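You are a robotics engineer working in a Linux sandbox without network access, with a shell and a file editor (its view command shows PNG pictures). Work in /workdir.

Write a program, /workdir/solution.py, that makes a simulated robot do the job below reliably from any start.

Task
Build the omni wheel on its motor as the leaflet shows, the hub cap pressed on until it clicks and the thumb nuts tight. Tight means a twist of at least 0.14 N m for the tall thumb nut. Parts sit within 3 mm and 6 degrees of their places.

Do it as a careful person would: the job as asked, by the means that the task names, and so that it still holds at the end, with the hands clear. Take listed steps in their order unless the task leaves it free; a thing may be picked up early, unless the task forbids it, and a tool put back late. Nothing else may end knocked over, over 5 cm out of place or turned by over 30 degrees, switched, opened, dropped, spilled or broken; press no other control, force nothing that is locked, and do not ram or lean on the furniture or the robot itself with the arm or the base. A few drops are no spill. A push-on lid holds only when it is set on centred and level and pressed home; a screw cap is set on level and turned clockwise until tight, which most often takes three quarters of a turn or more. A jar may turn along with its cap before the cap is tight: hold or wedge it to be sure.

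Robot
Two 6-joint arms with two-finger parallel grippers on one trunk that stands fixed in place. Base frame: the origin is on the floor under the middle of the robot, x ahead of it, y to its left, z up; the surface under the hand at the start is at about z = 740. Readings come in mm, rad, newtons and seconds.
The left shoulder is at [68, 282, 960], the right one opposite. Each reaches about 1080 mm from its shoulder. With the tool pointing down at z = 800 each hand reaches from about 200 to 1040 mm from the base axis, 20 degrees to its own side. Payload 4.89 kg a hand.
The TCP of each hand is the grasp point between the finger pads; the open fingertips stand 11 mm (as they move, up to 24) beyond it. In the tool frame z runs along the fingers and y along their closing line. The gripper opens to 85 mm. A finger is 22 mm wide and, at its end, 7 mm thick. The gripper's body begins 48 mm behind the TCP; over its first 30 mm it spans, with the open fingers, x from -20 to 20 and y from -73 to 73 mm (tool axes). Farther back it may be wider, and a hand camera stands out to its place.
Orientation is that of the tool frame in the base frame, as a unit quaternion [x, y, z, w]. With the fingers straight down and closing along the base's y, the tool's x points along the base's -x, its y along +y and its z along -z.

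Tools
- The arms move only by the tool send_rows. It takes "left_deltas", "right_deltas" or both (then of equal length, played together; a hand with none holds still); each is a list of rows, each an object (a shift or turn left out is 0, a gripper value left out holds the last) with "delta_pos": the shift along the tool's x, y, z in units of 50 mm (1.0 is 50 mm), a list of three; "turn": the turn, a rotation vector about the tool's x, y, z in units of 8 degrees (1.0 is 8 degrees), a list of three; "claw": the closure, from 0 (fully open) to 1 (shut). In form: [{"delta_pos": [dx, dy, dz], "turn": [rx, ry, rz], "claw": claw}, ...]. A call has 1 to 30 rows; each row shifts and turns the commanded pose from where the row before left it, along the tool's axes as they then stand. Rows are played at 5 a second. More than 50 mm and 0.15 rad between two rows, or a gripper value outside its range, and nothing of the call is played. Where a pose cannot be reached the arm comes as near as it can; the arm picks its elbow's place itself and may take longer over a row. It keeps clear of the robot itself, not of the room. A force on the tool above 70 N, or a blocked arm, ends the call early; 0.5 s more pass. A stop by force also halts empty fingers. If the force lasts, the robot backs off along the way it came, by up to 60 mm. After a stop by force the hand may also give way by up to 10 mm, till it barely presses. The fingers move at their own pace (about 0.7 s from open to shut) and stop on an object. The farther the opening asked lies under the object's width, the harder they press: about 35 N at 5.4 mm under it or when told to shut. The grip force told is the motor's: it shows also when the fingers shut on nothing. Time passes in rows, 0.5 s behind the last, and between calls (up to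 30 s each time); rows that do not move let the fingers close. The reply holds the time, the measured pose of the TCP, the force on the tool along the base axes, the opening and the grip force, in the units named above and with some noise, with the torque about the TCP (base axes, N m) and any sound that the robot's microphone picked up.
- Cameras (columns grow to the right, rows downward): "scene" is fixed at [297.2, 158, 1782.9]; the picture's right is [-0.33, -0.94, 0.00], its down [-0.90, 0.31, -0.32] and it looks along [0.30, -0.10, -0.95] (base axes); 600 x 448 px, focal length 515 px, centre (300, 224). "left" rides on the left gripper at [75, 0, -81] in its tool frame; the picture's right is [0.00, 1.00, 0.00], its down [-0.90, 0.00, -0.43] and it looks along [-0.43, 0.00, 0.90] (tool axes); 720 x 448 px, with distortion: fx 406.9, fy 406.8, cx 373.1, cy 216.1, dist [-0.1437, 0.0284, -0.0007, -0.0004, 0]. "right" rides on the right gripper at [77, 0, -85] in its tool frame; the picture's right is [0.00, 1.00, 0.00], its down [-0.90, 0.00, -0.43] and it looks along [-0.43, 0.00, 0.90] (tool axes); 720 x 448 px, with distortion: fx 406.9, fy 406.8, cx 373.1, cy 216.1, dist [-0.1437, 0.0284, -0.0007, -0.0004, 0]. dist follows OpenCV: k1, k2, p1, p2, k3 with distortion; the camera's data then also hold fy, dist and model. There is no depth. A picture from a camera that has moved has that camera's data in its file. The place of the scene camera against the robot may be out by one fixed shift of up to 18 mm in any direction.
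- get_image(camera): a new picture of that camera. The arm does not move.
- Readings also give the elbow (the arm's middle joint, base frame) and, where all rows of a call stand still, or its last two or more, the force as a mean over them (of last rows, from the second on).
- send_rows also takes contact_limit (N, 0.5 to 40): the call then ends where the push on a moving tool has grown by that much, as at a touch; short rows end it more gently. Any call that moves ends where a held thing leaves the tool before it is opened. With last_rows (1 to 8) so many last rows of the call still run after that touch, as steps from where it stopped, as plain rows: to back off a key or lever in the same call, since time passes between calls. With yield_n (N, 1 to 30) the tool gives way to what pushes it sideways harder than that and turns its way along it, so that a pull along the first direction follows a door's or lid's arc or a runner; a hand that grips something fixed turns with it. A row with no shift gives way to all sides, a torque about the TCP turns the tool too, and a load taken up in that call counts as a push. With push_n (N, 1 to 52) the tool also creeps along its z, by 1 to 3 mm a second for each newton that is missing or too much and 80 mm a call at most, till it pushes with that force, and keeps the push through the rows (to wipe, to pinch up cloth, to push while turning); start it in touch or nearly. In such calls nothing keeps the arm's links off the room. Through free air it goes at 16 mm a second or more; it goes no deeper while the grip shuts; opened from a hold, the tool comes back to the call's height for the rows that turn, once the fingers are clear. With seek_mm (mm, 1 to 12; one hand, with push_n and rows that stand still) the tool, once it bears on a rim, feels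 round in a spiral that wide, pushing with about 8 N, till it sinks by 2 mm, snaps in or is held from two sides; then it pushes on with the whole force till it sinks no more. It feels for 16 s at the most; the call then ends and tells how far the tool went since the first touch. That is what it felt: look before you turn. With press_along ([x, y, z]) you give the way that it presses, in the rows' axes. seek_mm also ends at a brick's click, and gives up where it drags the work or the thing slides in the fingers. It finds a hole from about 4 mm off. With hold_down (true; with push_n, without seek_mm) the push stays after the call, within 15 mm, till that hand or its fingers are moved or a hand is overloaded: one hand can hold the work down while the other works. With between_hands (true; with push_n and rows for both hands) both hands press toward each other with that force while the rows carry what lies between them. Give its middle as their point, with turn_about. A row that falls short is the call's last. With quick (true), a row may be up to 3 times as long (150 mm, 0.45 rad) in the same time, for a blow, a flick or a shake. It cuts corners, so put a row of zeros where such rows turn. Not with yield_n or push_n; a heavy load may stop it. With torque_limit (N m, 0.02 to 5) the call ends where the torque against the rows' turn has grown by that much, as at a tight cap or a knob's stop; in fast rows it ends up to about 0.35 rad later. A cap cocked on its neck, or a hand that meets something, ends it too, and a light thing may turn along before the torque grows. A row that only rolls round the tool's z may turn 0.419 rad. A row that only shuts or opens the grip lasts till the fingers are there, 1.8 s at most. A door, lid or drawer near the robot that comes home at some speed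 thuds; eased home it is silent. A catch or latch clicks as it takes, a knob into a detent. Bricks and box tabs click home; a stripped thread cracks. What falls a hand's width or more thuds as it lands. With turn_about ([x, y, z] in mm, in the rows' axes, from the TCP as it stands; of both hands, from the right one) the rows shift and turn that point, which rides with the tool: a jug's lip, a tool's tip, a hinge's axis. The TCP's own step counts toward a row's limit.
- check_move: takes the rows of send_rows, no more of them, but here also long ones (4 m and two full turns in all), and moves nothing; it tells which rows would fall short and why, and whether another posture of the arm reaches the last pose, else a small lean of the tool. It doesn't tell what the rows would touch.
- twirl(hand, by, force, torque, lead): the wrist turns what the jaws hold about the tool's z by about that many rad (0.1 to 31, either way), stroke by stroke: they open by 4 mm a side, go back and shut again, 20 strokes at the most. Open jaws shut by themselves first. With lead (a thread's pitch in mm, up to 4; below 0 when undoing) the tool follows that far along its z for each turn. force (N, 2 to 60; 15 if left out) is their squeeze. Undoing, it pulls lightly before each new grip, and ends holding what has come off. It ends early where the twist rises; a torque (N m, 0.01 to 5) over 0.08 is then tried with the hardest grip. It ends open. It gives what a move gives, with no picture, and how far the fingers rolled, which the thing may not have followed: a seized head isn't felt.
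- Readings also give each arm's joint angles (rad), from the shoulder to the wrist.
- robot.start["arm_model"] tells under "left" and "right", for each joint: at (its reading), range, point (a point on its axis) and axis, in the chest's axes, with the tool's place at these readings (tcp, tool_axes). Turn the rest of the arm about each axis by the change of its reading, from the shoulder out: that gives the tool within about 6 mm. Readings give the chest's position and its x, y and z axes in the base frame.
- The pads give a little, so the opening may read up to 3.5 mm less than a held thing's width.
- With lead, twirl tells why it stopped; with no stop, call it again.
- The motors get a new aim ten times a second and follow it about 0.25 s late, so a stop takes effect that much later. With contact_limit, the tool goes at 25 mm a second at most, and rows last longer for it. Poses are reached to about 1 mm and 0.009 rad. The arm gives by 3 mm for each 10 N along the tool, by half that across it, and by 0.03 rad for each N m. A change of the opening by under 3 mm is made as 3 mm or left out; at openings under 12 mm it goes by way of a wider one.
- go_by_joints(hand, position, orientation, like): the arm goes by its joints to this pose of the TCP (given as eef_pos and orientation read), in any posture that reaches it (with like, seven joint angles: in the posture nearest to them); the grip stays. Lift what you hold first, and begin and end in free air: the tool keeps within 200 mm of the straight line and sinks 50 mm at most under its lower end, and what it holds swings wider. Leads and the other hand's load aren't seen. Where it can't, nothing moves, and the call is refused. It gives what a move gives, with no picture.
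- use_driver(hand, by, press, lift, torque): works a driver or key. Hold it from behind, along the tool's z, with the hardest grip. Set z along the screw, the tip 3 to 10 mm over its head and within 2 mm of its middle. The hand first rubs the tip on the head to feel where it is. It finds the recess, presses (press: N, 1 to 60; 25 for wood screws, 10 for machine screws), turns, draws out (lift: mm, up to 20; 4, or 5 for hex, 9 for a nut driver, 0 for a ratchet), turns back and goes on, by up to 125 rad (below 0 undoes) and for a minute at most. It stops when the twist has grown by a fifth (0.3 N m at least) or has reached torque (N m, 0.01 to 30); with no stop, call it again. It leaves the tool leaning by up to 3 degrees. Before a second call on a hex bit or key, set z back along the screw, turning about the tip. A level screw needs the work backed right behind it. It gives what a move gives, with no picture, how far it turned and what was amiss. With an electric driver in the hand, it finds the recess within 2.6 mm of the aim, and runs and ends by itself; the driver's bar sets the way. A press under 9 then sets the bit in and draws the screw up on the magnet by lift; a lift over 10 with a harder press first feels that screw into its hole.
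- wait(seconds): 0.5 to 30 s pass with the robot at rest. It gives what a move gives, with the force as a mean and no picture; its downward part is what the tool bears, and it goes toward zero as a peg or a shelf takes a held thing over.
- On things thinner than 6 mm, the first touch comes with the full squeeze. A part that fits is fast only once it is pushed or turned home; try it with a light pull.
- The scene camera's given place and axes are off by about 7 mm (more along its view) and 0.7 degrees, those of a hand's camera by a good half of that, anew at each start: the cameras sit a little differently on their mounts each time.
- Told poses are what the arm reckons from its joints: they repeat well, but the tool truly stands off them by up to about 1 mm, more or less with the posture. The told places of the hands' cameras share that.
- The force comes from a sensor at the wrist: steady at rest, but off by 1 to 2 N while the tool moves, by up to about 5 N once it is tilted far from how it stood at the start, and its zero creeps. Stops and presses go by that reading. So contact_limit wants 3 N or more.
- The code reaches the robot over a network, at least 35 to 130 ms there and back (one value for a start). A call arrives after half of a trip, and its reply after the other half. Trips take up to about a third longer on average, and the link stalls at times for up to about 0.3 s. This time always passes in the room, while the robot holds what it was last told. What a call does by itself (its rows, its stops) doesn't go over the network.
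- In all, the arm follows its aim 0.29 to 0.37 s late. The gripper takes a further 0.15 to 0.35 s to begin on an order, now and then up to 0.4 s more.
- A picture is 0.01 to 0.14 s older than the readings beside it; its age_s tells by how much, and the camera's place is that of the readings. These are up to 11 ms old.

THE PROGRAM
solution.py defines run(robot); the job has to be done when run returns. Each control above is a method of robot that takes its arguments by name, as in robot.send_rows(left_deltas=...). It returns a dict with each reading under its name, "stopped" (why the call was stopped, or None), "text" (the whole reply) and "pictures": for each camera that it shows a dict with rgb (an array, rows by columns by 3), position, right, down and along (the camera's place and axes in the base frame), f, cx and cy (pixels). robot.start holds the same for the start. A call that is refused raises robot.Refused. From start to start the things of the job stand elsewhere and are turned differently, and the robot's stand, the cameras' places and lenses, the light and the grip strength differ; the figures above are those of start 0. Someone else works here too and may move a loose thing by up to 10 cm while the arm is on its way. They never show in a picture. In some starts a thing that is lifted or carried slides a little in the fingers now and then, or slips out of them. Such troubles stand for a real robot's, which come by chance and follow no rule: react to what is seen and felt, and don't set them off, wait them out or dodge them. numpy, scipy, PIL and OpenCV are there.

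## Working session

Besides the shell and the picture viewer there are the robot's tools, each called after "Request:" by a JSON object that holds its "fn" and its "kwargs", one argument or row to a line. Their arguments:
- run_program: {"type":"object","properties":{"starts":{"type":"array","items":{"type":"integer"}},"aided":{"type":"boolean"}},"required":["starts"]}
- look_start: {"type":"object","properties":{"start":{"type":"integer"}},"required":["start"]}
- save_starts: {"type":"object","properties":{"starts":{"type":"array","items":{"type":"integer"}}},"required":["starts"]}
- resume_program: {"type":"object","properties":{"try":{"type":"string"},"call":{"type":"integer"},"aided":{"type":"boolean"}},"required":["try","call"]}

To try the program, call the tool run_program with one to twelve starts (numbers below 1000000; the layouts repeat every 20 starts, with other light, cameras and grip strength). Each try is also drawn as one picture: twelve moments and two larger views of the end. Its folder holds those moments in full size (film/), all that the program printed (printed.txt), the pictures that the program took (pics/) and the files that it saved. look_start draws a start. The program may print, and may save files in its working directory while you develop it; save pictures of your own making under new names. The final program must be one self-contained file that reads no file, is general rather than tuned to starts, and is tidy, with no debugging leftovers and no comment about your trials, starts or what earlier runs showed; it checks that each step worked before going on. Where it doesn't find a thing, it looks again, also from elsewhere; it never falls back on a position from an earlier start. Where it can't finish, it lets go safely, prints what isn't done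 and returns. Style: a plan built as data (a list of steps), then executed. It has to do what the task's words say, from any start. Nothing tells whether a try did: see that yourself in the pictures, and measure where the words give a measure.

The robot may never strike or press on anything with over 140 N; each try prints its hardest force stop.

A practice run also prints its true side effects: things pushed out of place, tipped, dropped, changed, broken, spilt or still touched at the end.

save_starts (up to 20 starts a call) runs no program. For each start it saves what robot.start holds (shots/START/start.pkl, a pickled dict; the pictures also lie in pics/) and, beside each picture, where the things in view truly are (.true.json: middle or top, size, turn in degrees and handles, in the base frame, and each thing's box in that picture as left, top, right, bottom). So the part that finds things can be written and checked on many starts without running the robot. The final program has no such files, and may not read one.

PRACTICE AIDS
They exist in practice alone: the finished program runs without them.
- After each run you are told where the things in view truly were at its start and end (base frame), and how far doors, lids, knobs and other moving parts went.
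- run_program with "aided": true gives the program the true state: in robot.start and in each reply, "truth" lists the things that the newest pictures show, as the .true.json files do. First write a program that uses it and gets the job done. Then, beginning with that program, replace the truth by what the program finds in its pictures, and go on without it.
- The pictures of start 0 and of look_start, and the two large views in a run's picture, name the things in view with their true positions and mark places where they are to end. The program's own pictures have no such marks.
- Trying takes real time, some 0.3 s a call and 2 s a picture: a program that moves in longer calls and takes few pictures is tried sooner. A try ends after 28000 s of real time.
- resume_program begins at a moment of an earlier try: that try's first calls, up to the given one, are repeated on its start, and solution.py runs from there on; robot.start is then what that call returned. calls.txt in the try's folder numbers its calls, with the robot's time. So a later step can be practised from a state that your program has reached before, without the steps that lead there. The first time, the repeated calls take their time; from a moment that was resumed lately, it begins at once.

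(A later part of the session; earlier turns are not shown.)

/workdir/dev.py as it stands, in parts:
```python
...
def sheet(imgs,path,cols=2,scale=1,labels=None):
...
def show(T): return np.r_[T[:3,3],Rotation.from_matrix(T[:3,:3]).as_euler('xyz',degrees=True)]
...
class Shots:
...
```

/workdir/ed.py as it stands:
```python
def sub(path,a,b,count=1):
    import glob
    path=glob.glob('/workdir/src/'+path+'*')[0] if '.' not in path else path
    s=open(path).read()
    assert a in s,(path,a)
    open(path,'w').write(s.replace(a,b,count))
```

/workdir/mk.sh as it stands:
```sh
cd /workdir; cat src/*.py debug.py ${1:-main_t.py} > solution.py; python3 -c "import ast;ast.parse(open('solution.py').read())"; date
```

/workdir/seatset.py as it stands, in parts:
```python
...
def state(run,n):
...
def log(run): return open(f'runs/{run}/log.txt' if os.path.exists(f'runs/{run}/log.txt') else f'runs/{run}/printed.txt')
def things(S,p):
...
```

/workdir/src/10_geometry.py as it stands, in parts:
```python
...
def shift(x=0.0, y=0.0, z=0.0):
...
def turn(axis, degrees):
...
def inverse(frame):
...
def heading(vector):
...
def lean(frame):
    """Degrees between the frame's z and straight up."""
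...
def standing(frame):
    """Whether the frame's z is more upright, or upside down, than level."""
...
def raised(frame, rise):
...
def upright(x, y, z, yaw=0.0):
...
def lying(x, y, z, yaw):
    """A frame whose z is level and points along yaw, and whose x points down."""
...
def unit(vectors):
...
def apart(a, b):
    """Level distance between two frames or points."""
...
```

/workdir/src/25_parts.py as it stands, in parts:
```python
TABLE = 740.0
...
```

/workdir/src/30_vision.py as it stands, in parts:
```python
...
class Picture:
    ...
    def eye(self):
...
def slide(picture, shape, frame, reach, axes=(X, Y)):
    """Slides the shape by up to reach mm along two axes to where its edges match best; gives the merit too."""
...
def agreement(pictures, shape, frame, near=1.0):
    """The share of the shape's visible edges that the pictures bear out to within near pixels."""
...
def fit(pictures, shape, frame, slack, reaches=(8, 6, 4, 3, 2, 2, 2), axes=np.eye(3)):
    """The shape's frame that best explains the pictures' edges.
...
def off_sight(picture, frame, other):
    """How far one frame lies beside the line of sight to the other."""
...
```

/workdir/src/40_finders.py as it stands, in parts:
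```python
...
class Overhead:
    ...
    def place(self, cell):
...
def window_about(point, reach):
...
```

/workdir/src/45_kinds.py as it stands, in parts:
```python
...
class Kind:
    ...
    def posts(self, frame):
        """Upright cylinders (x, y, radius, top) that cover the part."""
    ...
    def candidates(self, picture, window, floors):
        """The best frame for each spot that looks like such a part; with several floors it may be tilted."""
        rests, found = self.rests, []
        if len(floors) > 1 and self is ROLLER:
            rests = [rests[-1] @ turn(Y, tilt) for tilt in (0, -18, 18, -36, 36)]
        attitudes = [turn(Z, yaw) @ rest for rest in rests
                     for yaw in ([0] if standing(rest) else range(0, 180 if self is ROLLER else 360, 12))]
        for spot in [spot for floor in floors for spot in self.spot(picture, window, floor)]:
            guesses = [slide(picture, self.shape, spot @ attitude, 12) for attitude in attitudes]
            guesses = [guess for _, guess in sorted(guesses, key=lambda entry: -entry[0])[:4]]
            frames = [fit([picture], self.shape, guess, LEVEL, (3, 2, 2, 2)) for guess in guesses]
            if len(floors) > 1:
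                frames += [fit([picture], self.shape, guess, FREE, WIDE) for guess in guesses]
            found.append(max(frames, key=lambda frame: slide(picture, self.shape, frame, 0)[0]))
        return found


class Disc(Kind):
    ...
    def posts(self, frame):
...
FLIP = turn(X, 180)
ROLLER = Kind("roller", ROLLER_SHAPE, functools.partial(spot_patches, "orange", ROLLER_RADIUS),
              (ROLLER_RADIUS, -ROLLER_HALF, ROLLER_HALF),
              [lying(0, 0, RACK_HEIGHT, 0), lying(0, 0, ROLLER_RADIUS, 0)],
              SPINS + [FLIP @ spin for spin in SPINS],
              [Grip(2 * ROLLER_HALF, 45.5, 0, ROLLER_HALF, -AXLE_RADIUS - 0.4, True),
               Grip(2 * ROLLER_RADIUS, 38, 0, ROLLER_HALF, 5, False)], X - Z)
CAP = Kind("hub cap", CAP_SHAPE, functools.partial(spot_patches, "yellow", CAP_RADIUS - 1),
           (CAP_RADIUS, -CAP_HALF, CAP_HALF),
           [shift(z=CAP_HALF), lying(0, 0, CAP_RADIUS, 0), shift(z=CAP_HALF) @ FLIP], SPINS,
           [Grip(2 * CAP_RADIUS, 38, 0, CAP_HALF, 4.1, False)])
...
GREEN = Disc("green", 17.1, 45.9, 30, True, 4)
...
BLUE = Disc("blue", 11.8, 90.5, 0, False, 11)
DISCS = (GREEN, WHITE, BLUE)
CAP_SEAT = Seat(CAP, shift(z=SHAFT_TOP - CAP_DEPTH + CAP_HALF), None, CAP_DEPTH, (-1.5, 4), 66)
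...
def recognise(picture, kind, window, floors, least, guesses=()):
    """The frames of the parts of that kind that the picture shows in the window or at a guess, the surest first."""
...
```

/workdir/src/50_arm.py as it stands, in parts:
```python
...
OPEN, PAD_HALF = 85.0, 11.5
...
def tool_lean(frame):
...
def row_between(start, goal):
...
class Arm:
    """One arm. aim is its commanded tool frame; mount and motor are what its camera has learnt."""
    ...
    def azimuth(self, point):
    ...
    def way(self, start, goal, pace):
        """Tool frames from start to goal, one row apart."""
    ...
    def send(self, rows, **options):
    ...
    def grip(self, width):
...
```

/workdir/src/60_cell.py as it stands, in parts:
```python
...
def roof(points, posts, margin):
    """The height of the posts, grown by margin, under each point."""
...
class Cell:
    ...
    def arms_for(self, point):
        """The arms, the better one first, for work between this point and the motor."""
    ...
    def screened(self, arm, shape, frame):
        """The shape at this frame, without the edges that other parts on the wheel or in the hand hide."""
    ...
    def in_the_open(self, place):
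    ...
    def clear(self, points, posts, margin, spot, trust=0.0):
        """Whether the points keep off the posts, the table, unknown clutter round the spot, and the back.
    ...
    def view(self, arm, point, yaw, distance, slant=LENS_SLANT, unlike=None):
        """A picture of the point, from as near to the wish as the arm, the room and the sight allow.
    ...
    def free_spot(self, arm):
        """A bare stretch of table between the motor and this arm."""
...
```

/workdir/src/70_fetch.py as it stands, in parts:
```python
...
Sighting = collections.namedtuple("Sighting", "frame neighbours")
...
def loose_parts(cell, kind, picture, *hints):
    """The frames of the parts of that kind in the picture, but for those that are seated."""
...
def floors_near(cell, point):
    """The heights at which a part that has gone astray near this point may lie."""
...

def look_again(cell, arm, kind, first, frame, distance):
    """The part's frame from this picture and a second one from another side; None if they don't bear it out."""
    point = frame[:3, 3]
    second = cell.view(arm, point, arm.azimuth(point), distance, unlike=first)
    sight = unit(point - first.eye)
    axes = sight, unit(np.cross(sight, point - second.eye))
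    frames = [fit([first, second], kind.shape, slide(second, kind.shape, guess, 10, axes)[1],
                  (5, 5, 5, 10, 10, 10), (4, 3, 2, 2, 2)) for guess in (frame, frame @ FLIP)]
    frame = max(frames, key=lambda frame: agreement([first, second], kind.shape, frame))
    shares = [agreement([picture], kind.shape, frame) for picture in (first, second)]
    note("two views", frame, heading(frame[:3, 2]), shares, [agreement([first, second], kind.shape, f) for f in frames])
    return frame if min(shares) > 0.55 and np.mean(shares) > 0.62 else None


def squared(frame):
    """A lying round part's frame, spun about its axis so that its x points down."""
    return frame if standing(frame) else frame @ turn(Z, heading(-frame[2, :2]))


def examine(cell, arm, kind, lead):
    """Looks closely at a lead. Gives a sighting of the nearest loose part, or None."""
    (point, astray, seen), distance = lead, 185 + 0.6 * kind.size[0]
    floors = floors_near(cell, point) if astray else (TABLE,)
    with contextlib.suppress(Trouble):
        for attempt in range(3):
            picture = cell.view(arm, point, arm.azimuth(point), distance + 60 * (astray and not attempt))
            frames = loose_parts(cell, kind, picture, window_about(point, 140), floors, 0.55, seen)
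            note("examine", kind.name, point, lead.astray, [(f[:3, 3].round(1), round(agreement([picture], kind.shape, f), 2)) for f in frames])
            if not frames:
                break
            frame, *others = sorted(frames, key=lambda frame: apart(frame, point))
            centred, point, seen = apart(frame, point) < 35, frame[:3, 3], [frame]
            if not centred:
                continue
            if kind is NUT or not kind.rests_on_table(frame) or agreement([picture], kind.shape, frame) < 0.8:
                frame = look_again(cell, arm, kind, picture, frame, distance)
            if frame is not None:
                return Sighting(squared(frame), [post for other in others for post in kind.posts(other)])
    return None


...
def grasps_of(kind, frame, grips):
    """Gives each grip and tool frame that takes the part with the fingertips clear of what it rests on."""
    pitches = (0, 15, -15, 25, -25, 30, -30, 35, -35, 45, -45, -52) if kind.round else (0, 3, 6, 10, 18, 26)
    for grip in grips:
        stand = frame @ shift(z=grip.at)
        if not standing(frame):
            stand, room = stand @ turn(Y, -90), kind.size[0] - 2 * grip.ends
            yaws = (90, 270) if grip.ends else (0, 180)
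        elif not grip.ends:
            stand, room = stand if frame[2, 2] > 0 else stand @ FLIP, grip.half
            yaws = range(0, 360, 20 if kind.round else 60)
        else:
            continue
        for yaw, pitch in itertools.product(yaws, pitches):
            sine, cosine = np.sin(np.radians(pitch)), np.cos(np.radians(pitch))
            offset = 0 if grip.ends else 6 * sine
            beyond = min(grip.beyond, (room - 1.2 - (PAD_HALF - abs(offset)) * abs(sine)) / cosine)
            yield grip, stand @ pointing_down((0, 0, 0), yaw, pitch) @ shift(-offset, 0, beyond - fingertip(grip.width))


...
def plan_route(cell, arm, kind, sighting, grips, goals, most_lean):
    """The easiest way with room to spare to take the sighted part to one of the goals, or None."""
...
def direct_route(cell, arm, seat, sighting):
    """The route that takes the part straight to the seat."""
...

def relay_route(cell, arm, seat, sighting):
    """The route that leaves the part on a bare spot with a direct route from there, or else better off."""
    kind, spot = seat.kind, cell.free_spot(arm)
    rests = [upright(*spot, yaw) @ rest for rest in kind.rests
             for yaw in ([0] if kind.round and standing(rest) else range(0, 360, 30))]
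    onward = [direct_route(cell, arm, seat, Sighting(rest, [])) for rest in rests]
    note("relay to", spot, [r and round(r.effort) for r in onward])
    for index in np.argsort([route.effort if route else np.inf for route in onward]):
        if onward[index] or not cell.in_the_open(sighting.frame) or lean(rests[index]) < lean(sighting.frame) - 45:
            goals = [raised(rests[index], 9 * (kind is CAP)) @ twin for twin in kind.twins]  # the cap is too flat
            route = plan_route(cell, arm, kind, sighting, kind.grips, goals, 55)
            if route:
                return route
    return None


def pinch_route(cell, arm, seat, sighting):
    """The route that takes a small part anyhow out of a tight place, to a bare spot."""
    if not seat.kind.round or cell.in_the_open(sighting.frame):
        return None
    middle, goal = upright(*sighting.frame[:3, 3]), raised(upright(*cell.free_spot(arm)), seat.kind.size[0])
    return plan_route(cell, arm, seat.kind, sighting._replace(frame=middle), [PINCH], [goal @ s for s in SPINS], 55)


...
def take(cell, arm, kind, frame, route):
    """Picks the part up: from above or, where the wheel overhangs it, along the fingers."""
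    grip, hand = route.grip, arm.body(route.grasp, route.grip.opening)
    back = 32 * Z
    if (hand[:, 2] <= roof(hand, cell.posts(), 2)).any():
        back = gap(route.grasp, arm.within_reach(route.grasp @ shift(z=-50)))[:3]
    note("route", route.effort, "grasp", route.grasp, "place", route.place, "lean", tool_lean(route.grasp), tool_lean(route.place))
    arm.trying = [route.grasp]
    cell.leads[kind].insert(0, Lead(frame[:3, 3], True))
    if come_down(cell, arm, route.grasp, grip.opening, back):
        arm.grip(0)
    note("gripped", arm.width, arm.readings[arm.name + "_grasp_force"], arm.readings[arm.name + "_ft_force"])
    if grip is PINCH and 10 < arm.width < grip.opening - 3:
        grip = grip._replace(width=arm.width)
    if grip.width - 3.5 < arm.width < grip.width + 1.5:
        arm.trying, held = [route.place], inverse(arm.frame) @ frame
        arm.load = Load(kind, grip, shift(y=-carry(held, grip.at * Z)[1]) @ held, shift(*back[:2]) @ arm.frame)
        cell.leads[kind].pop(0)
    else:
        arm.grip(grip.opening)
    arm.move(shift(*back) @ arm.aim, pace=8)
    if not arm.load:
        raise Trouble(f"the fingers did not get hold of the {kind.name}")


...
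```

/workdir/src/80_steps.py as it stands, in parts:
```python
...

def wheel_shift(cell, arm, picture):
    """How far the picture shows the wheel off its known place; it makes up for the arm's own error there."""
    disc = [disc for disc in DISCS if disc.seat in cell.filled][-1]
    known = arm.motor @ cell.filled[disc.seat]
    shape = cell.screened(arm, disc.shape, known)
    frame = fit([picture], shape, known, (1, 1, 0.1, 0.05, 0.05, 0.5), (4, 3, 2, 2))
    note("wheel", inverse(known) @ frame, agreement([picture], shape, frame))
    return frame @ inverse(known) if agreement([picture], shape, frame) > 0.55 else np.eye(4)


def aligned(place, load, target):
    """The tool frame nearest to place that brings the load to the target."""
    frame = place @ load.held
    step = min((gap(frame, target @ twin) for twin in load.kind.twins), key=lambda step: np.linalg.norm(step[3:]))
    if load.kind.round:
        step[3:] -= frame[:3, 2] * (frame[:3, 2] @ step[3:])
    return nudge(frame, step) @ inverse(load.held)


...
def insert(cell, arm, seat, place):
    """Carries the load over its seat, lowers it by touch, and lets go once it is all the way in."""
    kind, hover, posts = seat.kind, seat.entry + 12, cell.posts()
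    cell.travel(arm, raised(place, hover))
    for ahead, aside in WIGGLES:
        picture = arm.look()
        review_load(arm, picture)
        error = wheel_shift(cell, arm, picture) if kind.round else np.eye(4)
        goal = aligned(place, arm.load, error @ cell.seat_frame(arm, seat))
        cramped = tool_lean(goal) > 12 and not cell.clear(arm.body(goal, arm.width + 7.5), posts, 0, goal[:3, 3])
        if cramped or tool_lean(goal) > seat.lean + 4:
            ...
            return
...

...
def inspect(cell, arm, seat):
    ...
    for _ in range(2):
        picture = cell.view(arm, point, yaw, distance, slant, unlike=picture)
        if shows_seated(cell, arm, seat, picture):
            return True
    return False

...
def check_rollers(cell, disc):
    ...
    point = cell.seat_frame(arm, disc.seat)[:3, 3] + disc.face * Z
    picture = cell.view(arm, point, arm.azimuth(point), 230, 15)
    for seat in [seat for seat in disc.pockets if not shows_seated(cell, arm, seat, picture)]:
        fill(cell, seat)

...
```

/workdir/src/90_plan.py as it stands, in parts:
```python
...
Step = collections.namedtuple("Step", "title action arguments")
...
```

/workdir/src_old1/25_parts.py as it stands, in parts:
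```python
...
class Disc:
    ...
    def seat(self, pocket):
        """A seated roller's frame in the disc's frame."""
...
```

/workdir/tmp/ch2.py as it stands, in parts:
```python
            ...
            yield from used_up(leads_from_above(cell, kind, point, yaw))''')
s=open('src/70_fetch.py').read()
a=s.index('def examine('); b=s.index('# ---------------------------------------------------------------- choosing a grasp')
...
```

View /workdir/tmp/v.png

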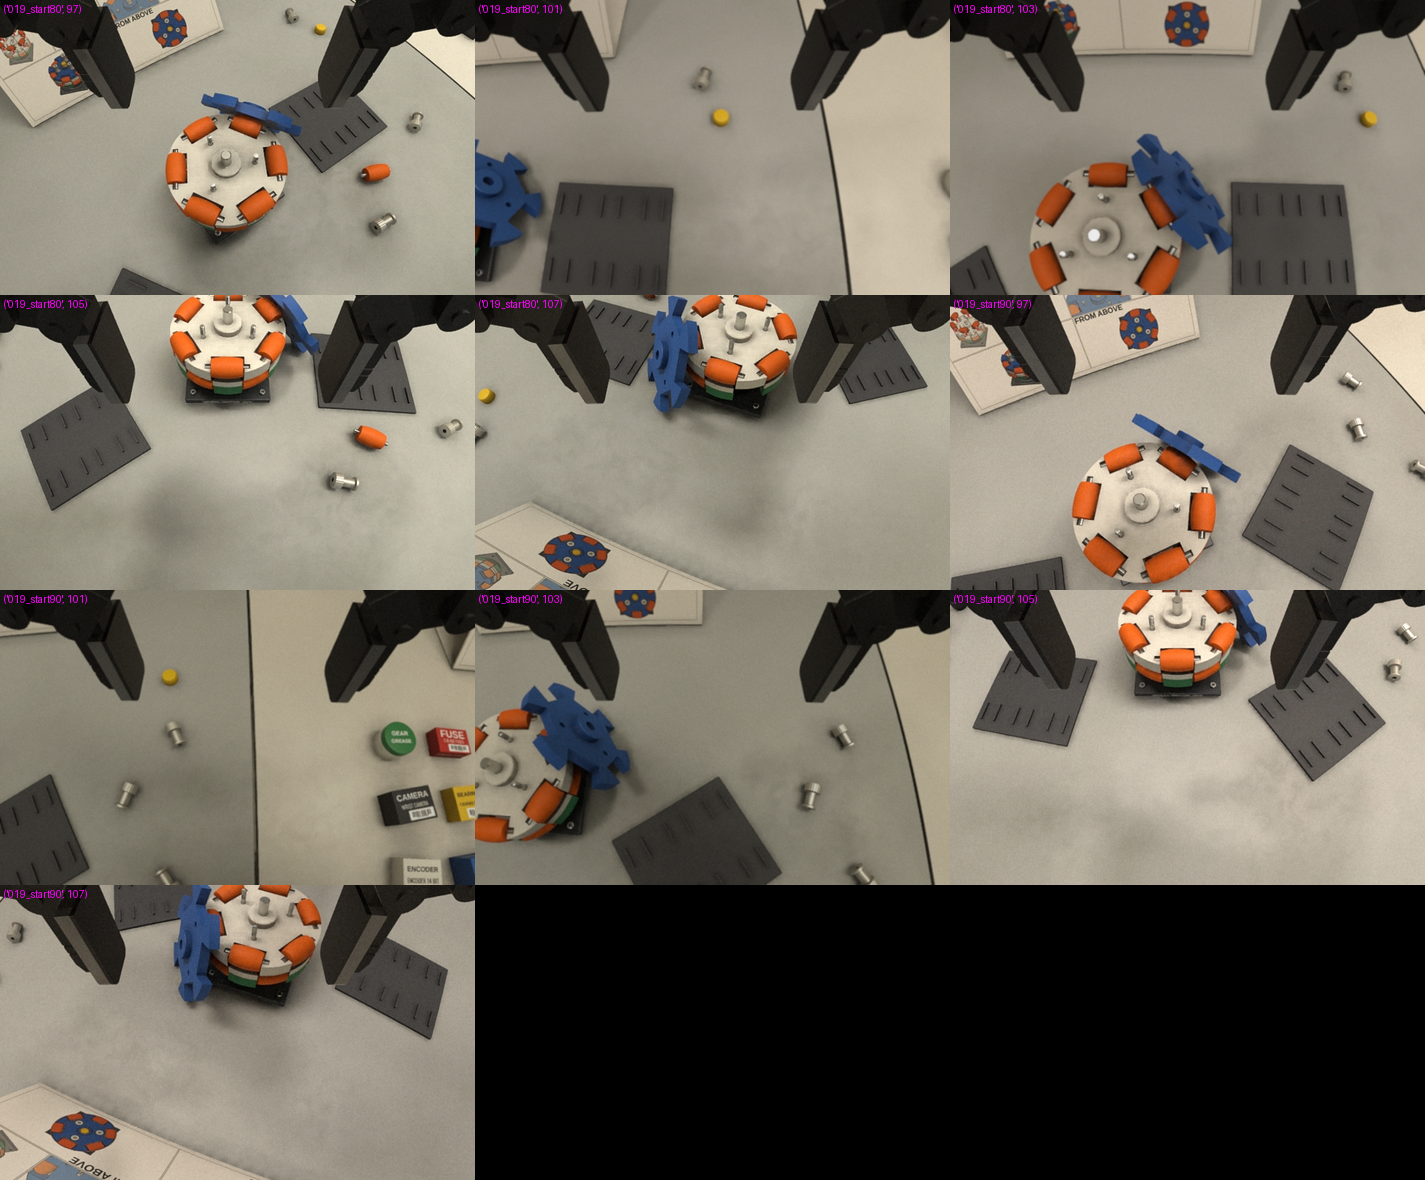

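```bash
cd /workdir && PYTHONPATH=. python3 - <<'EOF'
from ed import sub
# rollers that have gone astray may stand at any tilt
sub('45','''for tilt in (0, -18, 18, -36, 36)]''','''for tilt in (0, -18, 18, -38, 38, -64, 64, 90)]''')
# leaning discs
sub('70','''def look_again(cell, arm, kind, first, frame, distance):''','''def facing(arm, kind, point, seen):
    """The heading along which to look at a part: from the arm's side, but at the face of a leaning disc."""
    leaning = [frame for frame in seen if not kind.round and lean(frame) > 30]
    return heading(-leaning[0][:3, 2]) if leaning else arm.azimuth(point)


def look_again(cell, arm, kind, first, frame, distance):''')
sub('70','''cell.view(arm, point, arm.azimuth(point), distance, unlike=first)''','''cell.view(arm, point, facing(arm, kind, point, [frame]), distance, unlike=first)''')
sub('70','''cell.view(arm, point, arm.azimuth(point), distance + 60 * (astray and not attempt))''','''cell.view(arm, point, facing(arm, kind, point, seen), distance + 60 * (astray and not attempt))''')
sub('70','''def squared(frame):
    """A lying round part's frame, spun about its axis so that its x points down."""
    return frame if standing(frame) else frame @ turn(Z, heading(-frame[2, :2]))''','''def squared(kind, frame):
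    """The frame; that of a lying round part is spun about its axis so that its x points down."""
    return frame @ turn(Z, heading(-frame[2, :2])) if kind.round and not standing(frame) else frame''')
sub('70','Sighting(squared(frame),','Sighting(squared(kind, frame),')
sub('70','''    pitches = (0, 15, -15, 25, -25, 30, -30, 35, -35, 45, -45, -52) if kind.round else (0, 3, 6, 10, 18, 26)
''','''    pitches = (0, 15, -15, 25, -25, 30, -30, 35, -35, 45, -45, -52) if kind.round else (0, 3, 6, 10, 18, 26, -30, -48)
''')
sub('70','''        if not standing(frame):
            stand, room = stand @ turn(Y, -90)''','''        if kind.round and not standing(frame):
            stand, room = stand @ turn(Y, -90)''')
sub('70','''stand if frame[2, 2] > 0 else stand @ FLIP, grip.half''','''stand if frame[2, 2] > -0.5 else stand @ FLIP, grip.half''')
sub('70','''offset = 0 if grip.ends else 6 * sine''','''offset = 0 if grip.ends else (6 if kind.round else 11) * sine''')
sub('70','''    """Picks the part up: from above or, where the wheel overhangs it, along the fingers."""''','''    """Picks the part up: from above or, a leaning disc or a part under the wheel, along the fingers."""''')
sub('70','''    if (hand[:, 2] <= roof(hand, cell.posts(), 2)).any():''','''    if (hand[:, 2] <= roof(hand, cell.posts(), 2)).any() or (not kind.round and lean(frame) > 30):''')
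# relay with a look ahead
s=open('src/70_fetch.py').read()
a=s.index('def relay_route'); b=s.index('def pinch_route')
s=s[:a]+'''def relay_route(cell, arm, seat, sighting):
    """The route that leaves the part on a bare spot, lying so that it is easiest to get from there to the seat."""
    kind, spot = seat.kind, cell.free_spot(arm)
    rests = [Sighting(upright(*spot, yaw) @ rest, []) for rest in kind.rests
             for yaw in ([0] if kind.round and standing(rest) else range(0, 360, 30))]

    def route_to(start, rest):
        goals = [raised(rest.frame, 9 * (kind is CAP)) @ twin for twin in kind.twins]  # the cap is too flat
        return plan_route(cell, arm, kind, start, kind.grips, goals, 55)

    def cost(route):
        return route.effort if route else np.inf

    costs = np.array([cost(direct_route(cell, arm, seat, rest)) for rest in rests])
    best = rests[costs.argmin()]
    costs = [direct if direct < np.inf else 200 + cost(route_to(rest, best)) for direct, rest in zip(costs, rests)]
    note("relay to", spot, np.round(costs))
    routes = (route_to(sighting, rests[index]) for index in np.argsort(costs)
              if costs[index] < np.inf or not cell.in_the_open(sighting.frame))
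    return next(filter(None, routes), None)


'''+s[b:]
open('src/70_fetch.py','w').write(s)
# a shoved wheel
s=open('src/80_steps.py').read()
a=s.index('def wheel_shift'); b=s.index('def aligned')
s=s[:a]+'''def follow_wheel(cell, arm, picture):
    """How far the picture shows the wheel off its known place; it makes up for the arm's own error there.

    A wheel that has been shoved farther than that is given its new place.
    """
    disc = [disc for disc in DISCS if disc.seat in cell.filled][-1]
    known = arm.motor @ cell.filled[disc.seat]
    shape = cell.screened(arm, disc.shape, known)
    frame = fit([picture], shape, known, (1, 1, 0.1, 0.05, 0.05, 0.5), (4, 3, 2, 2))
    note("wheel", inverse(known) @ frame, agreement([picture], shape, frame))
    if agreement([picture], shape, frame) > 0.55 and apart(frame, known) < 2:
        return frame @ inverse(known)
    guesses = [slide(picture, shape, known @ turn(Z, yaw), 30) for yaw in range(-12, 13, 2)]
    frame = fit([picture], shape, max(guesses, key=lambda guess: guess[0])[1], (3, 3, 0.1, 0.05, 0.05, 3), (3, 2, 2))
    note("!! wheel shoved?", inverse(known) @ frame, agreement([picture], shape, frame))
    if agreement([picture], shape, frame) > 0.75:
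        for owner in (cell, *cell.arms.values()):
            owner.motor = frame @ inverse(known) @ owner.motor
    return np.eye(4)


'''+s[b:]
s=s.replace('error = wheel_shift(','error = follow_wheel(')
open('src/80_steps.py','w').write(s)
sub('80','''        picture = cell.view(arm, point, yaw, distance, slant, unlike=picture)
''','''        picture = cell.view(arm, point, yaw, distance, slant, unlike=picture)
        if kind.round:
            follow_wheel(cell, arm, picture)
''')
sub('80','''    picture = cell.view(arm, point, arm.azimuth(point), 230, 15)
''','''    picture = cell.view(arm, point, arm.azimuth(point), 230, 15)
    follow_wheel(cell, arm, picture)
''')
EOF
cat > tmp/f6.py <<'EOF'
exec(open('seatset.py').read())
import sys
L=[]
def note(*a): L.append(a)
for run in ['021_start100','017_start61','017_start76','017_start66']:
    S=Shots(run); done=set(); rows=[]
    for l in log(run):
        m=re.match(r'\[c(\d+) p(\d+) t\d+\] seated (roller|hub cap|thumb nut) (True|False)',l)
        if not m or int(m[2]) in done: continue
        p=int(m[2]); done.add(p); c,title=state(run,int(m[1])); pic=S[p]
        if GREEN.seat not in c.filled: continue
        arm=min(c.arms.values(),key=lambda a:np.abs(a.mount-S.S[p][3]).sum())
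        L.clear(); m0=c.motor.copy(); e=follow_wheel(c,arm,pic)
        rows.append((np.hypot(*L[0][1][:2,3]),L[0][2]))
        if len(L)>1: print(run,p,title,show(L[0][1]),round(L[0][2],2),'->',show(L[1][1]),round(L[1][2],2),(c.motor-m0)[:2,3])
    rows=np.array(rows); print(run,len(rows),'shift max/med',rows[:,0].max(),np.median(rows[:,0]),'agree min/med',rows[:,1].min(),np.median(rows[:,1]))
EOF
python3 tmp/f6.py
```

```text
021_start100 128 set thumb nut 3 on [-0.6  -0.17  0.01  0.   -0.   -0.52] 0.36 -> [-0.65 -3.77  0.12 -0.01 -0.02  1.16] 0.97 [-0.62 -3.79]
021_start100 129 set thumb nut 3 on [-1.04 -0.93  0.01 -0.    0.   -0.22] 0.4 -> [-1.11 -3.87  0.09 -0.02 -0.01  1.15] 0.98 [-1.09 -3.9 ]
021_start100 133 set thumb nut 3 on [-1.2  -3.22  0.01 -0.   -0.    0.99] 0.93 -> [-1.34 -3.39  0.04 -0.01 -0.01  1.14] 0.95 [-1.31 -3.38]
021_start100 134 set thumb nut 3 on [ 0.02 -0.05  0.   -0.01  0.    0.7 ] 0.25 -> [-1.29 -3.34  0.01 -0.01  0.    1.19] 0.88 [-1.27 -3.34]
021_start100 135 set thumb nut 3 on [-0.71 -0.37  0.01  0.   -0.01 -0.45] 0.36 -> [-0.67 -3.74  0.1  -0.01 -0.02  1.19] 0.93 [-0.63 -3.76]
021_start100 136 set thumb nut 3 on [-0.93 -0.98  0.02 -0.    0.   -0.19] 0.4 -> [-0.93 -3.82  0.1  -0.02 -0.01  1.14] 0.95 [-0.92 -3.86]
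021_start100 148 set thumb nut 3 on [-0.7  -0.39 -0.    0.   -0.   -0.27] 0.3 -> [-0.91 -3.63  0.09 -0.01 -0.02  1.16] 0.92 [-0.88 -3.64]
021_start100 149 set thumb nut 3 on [ 0.06 -0.2   0.01 -0.   -0.    0.46] 0.22 -> [-1.23 -3.84  0.12 -0.02 -0.01  1.15] 0.89 [-1.22 -3.87]
021_start100 150 set thumb nut 3 on [-0.48 -0.32  0.    0.   -0.   -0.38] 0.32 -> [-0.55 -3.63  0.13 -0.01 -0.03  1.19] 0.93 [-0.51 -3.64]
021_start100 151 set thumb nut 3 on [-0.69 -0.82 -0.    0.   -0.   -0.03] 0.31 -> [-1.   -3.9   0.07 -0.02 -0.01  1.16] 0.89 [-0.98 -3.93]
021_start100 39 shift max/med 3.433375197036849 0.44455288893470185 agree min/med 0.22393822393822393 0.9422382671480144
017_start61 24 shift max/med 0.7512620677483982 0.3039262992735916 agree min/med 0.8817567567567568 0.9623593699774993
017_start76 24 shift max/med 0.9516392383397981 0.33533511660533993 agree min/med 0.8633333333333333 0.9514281230382926
017_start66 24 shift max/med 0.572215290082133 0.24006608792149808 agree min/med 0.8543046357615894 0.9561906948270584
```

```bash
cd /workdir && cat > tmp/f7.py <<'EOF'
exec(open('seatset.py').read())
def note(*a):
    if a[0]=='relay to': print('   ',a)
def desc(r): return r and (round(r.effort,1),show(r.grasp).round(),'lean',round(tool_lean(r.grasp)),round(tool_lean(r.place)))
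c,_=state('021_start84',600); 
for spot,fr in (((471,99,740.),lying(507.95,-4.34,752,0)),((482,93,740.),upright(608.5,-8.2,746.6)@FLIP),((509,-2,740.),upright(482,93,746.6)@FLIP)):
    c.bare_spots=[np.array([508,-4,740.]),np.array([482,93,740.])]; c.free_spot=lambda arm:np.array(spot)
    for arm in c.arms_for(fr):
        t=time.time(); r=relay_route(c,arm,CAP_SEAT,Sighting(squared(CAP,fr),[])); print(arm.name,desc(r),r and (r.place@inverse(r.grasp)@fr)[:3,2],time.time()-t)
for run,kind,p,n in (('021_start89',GREEN,19,60),('019_start80',BLUE,104,600),('019_start90',BLUE,104,500)):
    c,_=state(run,n); S=Shots(run); pic=S[p]; c.begun.discard(kind.seat)
    ctr=np.array([t for t in things(S,p) if t['name']=='wheel disc' and t.get('tilt',0)>20][0]['centre'])
    fr=recognise(pic,kind,window_about(ctr,140),(TABLE,),0.5)[0]
    for arm in c.arms_for(fr):
        c.free_spot=lambda arm:np.r_[c.motor[:2,3]+220*unit(arm.base[:2]-c.motor[:2,3]),TABLE]
        c.bare_spots=[c.free_spot(arm)]
        print(run,arm.name,heading(fr[:3,2]),'direct',desc(direct_route(c,arm,kind.seat,Sighting(fr,[]))),'relay',desc(relay_route(c,arm,kind.seat,Sighting(fr,[]))))
S=Shots('021_start85'); c,_=state('021_start85',480); T=shift(561,113,765)
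for p in (99,100,101,126,127,128,129,130,131,132):
    pic=S[p]; t=time.time()
    fr=[f for f in loose_parts(c,ROLLER,pic,window_about(T[:3,3],140),floors_near(c,T),0.5,()) if off_sight(pic,f,T)<12]
    print(p,[(f[:3,3].round(1),round(lean(f)),round(agreement([pic],ROLLER.shape,f),2)) for f in fr],round(time.time()-t))
sheet([S[p].rgb[::-1,::-1] for p in (99,100,131,132)],'tmp/v.png',cols=2)
EOF
python3 tmp/f7.py
```

```text
    ('relay to', array([471.,  99., 740.]), array([  0., 247., 236., 234., 231., 230., 229., 230., 231., 232., 233., 235., 246.,  inf]))
left (np.float64(4.4), array([508.,  -4., 772., 180.,   0.,  -0.]), 'lean', 0, 0) [-0.87  0.5   0.  ] 11.05905556678772
    ('relay to', array([471.,  99., 740.]), array([  0., 238., 236., 236., 233., 232., 231., 230., 229., 229., 230., 233., 236.,  inf]))
right (np.float64(4.6), array([508.,  -4., 772., 180.,   0.,  -0.]), 'lean', 0, 0) [-0.87 -0.5   0.  ] 9.726838827133179
    ('relay to', array([482.,  93., 740.]), array([  0.,  inf, 236., 234., 231., 230., 229., 230., 231., 232., 233., 235.,  inf,  inf]))
left (np.float64(4.0), array([ 605.,   -8.,  767., -180.,   15., -180.]), 'lean', 15, 15) [-0. -0. -1.] 16.38387417793274
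    ('relay to', array([482.,  93., 740.]), array([  0.,  inf, 237., 236., 233., 232., 231., 230., 229., 229., 230., 233.,  inf,  inf]))
right (np.float64(3.4), array([ 605.,  -10.,  767., -180.,   15., -160.]), 'lean', 15, 15) [ 0. -0. -1.] 15.311227798461914
    ('relay to', array([509.,  -2., 740.]), array([  0.,  inf,  inf, 234., 231., 230., 229., 230., 231., 232., 233., 235., 246.,  inf]))
left (np.float64(45.5), array([ 485.,   77.,  765., -180.,  -52.,  100.]), 'lean', 52, 44) [-0.87  0.5   0.  ] 10.683641910552979
    ('relay to', array([509.,  -2., 740.]), array([  0.,  inf,  inf, 235., 233., 232., 231., 230., 229., 230., 231., 234., 236.,  inf]))
right (np.float64(34.8), array([477., 102., 768., 180.,  35., 120.]), 'lean', 35, 55) [-0.5  -0.87  0.  ] 10.454378843307495
    ('relay to', array([424.81, 166.09, 740.  ]), array([1., 1., 1., 1., 1., 1., 1., 1., 1., 1., 1., 1.]))
021_start89 left 66.91410282451872 direct (np.float64(26.5), array([ 638.,  112.,  824., -130.,   31.,  133.]), 'lean', 56, 0) relay (np.float64(16.9), array([637., 111., 831., 172.,  26.,  59.]), 'lean', 27, 30)
    ('relay to', array([ 437.27, -101.54,  740.  ]), array([1., 1., 1., 1., 1., 1., 1., 1., 1., 1., 1., 1.]))
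021_start89 right 66.91410282451872 direct None relay (np.float64(19.2), array([ 637.,  112.,  830., -172.,  -30., -122.]), 'lean', 31, 26)
    ('relay to', array([ 436.89, -102.28,  740.  ]), array([1., 1., 1., 1., 1., 1., 1., 1., 1., 1., 1., 1.]))
019_start80 right -56.70466363659738 direct (np.float64(29.5), array([670., -62., 823., 170., -54., 134.]), 'lean', 55, 10) relay (np.float64(21.4), array([ 669.,  -61.,  828., -173.,   34.,  -50.]), 'lean', 35, 30)
    ('relay to', array([424.61, 165.48, 740.  ]), array([1., 1., 1., 1., 1., 1., 1., 1., 1., 1., 1., 1.]))
019_start80 left -56.70466363659738 direct None relay (np.float64(42.5), array([ 661.,  -66.,  825., -124.,   -4.,  -19.]), 'lean', 56, 48)
    ('relay to', array([449.79, 268.53, 740.  ]), array([0., 1., 1., 1., 0., 1., 1., 1., 0., 1., 1., 1.]))
019_start90 left -57.18558789791977 direct None relay (np.float64(25.2), array([722.,  92., 826., 180.,  38., -57.]), 'lean', 38, 30)
    ('relay to', array([501.11,  31.49, 740.  ]), array([1., 1., 1., 1., 1., 1., 1., 1., 1., 1., 1., 1.]))
019_start90 right -57.18558789791977 direct (np.float64(32.6), array([ 722.,   92.,  821., -180.,  -58.,  123.]), 'lean', 58, 10) relay (np.float64(21.8), array([722.,  92., 826., 180.,  38., -57.]), 'lean', 38, 30)
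99 [(array([560.7, 113.1, 766. ]), 160, np.float64(0.89))] 9
100 [(array([561.4, 112.9, 765.5]), 151, np.float64(0.84))] 7
101 [(array([560.4, 113.8, 767.3]), 161, np.float64(0.87))] 5
126 [(array([561.8, 111.8, 769. ]), 70, np.float64(0.61))] 6
127 [(array([561.9, 110.2, 768.1]), 65, np.float64(0.58))] 9
128 [(array([560.4, 113.7, 767.2]), 161, np.float64(0.88))] 4
129 [(array([561.9, 112.7, 764.9]), 149, np.float64(0.75))] 6
130 [(array([560.7, 113.7, 767. ]), 161, np.float64(0.89))] 5
131 [(array([560.6, 112.8, 767.4]), 160, np.float64(0.88))] 9
132 [(array([560.5, 113.8, 767.2]), 161, np.float64(0.9))] 4
```

View /workdir/tmp/v.png

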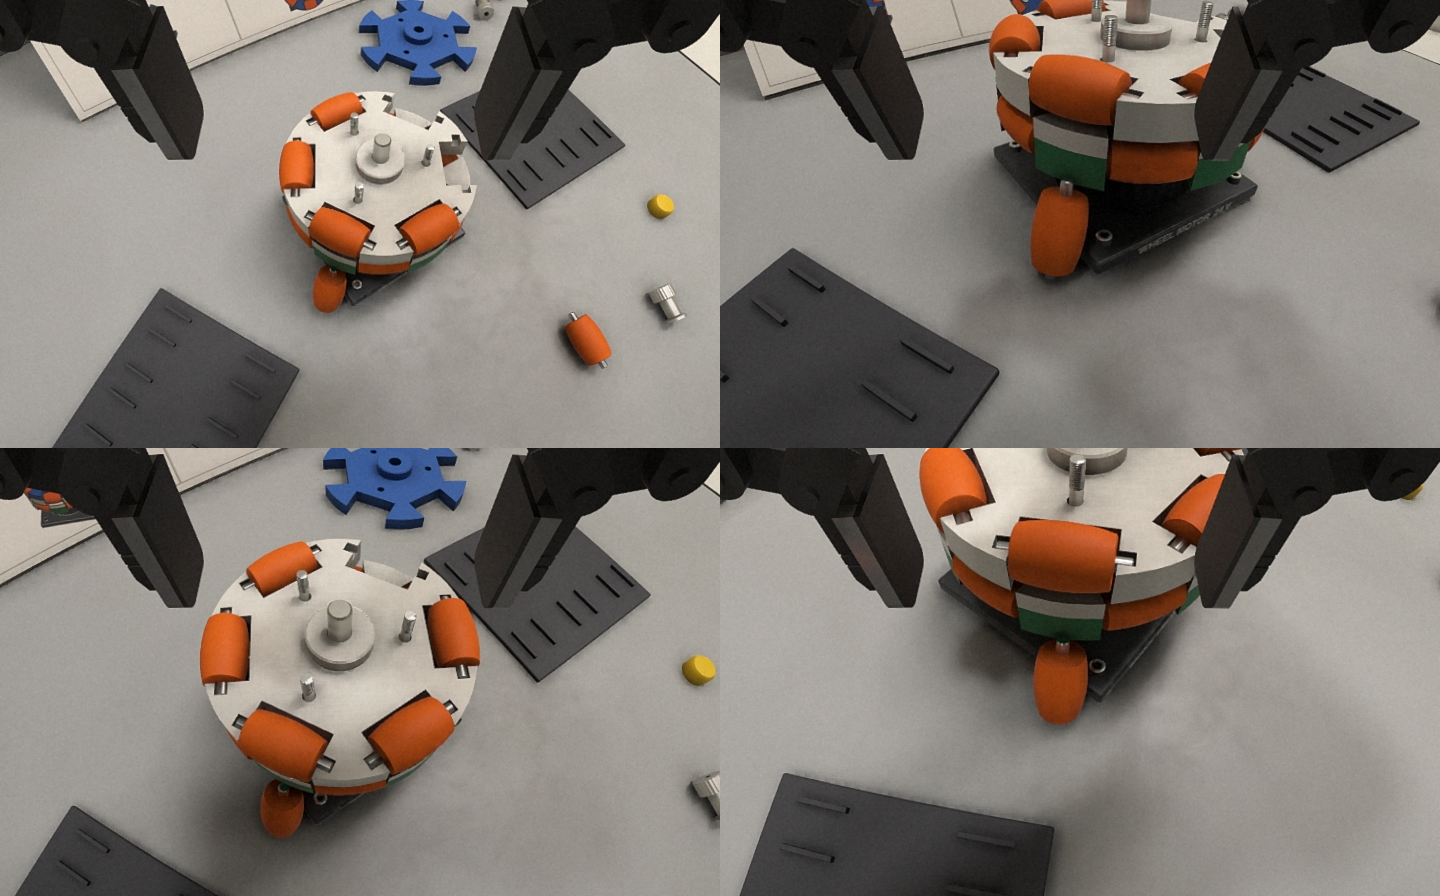

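```bash
cd /workdir && cat > main_g.py <<'EOF'
import random
DTRIES=6
DROP={'armed':0,'cell':None}
_follow=Arm.follow
def follow(self,goals,pace,rest=0,**options):
    cell=DROP['cell']
    if DROP['armed'] and self.load and len(goals)>2 and apart(goals[-1]@self.load.held,cell.motor)<20:
        frames=[self.aim]
        for goal in goals: frames+=self.way(frames[-1],goal,pace)[1:]
        near=[i for i,f in enumerate(frames) if i>1 and 15<apart(f@self.load.held,cell.motor)<110]
        if near:
            DROP['armed']-=1
            i=random.choice(near); rows=[row_between(a,b) for a,b in zip(frames[:i],frames[1:i+1])]
            rows[-random.choice((1,2))]['claw']=1-(self.width+9)/OPEN; self.aim=frames[i]; self.parked=False
            note('!! DROP',self.load.kind.name,inverse(cell.motor)@frames[i]@self.load.held)
            return self.send(rows+[{}]*3)
    return _follow(self,goals,pace,rest,**options)
Arm.follow=follow
_attempt=attempt
def attempt(cell,step,tries):
    if step.action is fill: DROP['cell']=cell; DROP['armed']=2
    return _attempt(cell,step,tries)
def custom(cell,steps):
    random.seed(int(abs(sum(cell.robot.start['left_eef_pos']))*10))
    return steps[:3]+[Step('lay '+d.name,fill,(d.seat,)) for d in DISCS]
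EOF
sh mk.sh main_g.py
```

```text
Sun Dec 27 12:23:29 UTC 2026
```

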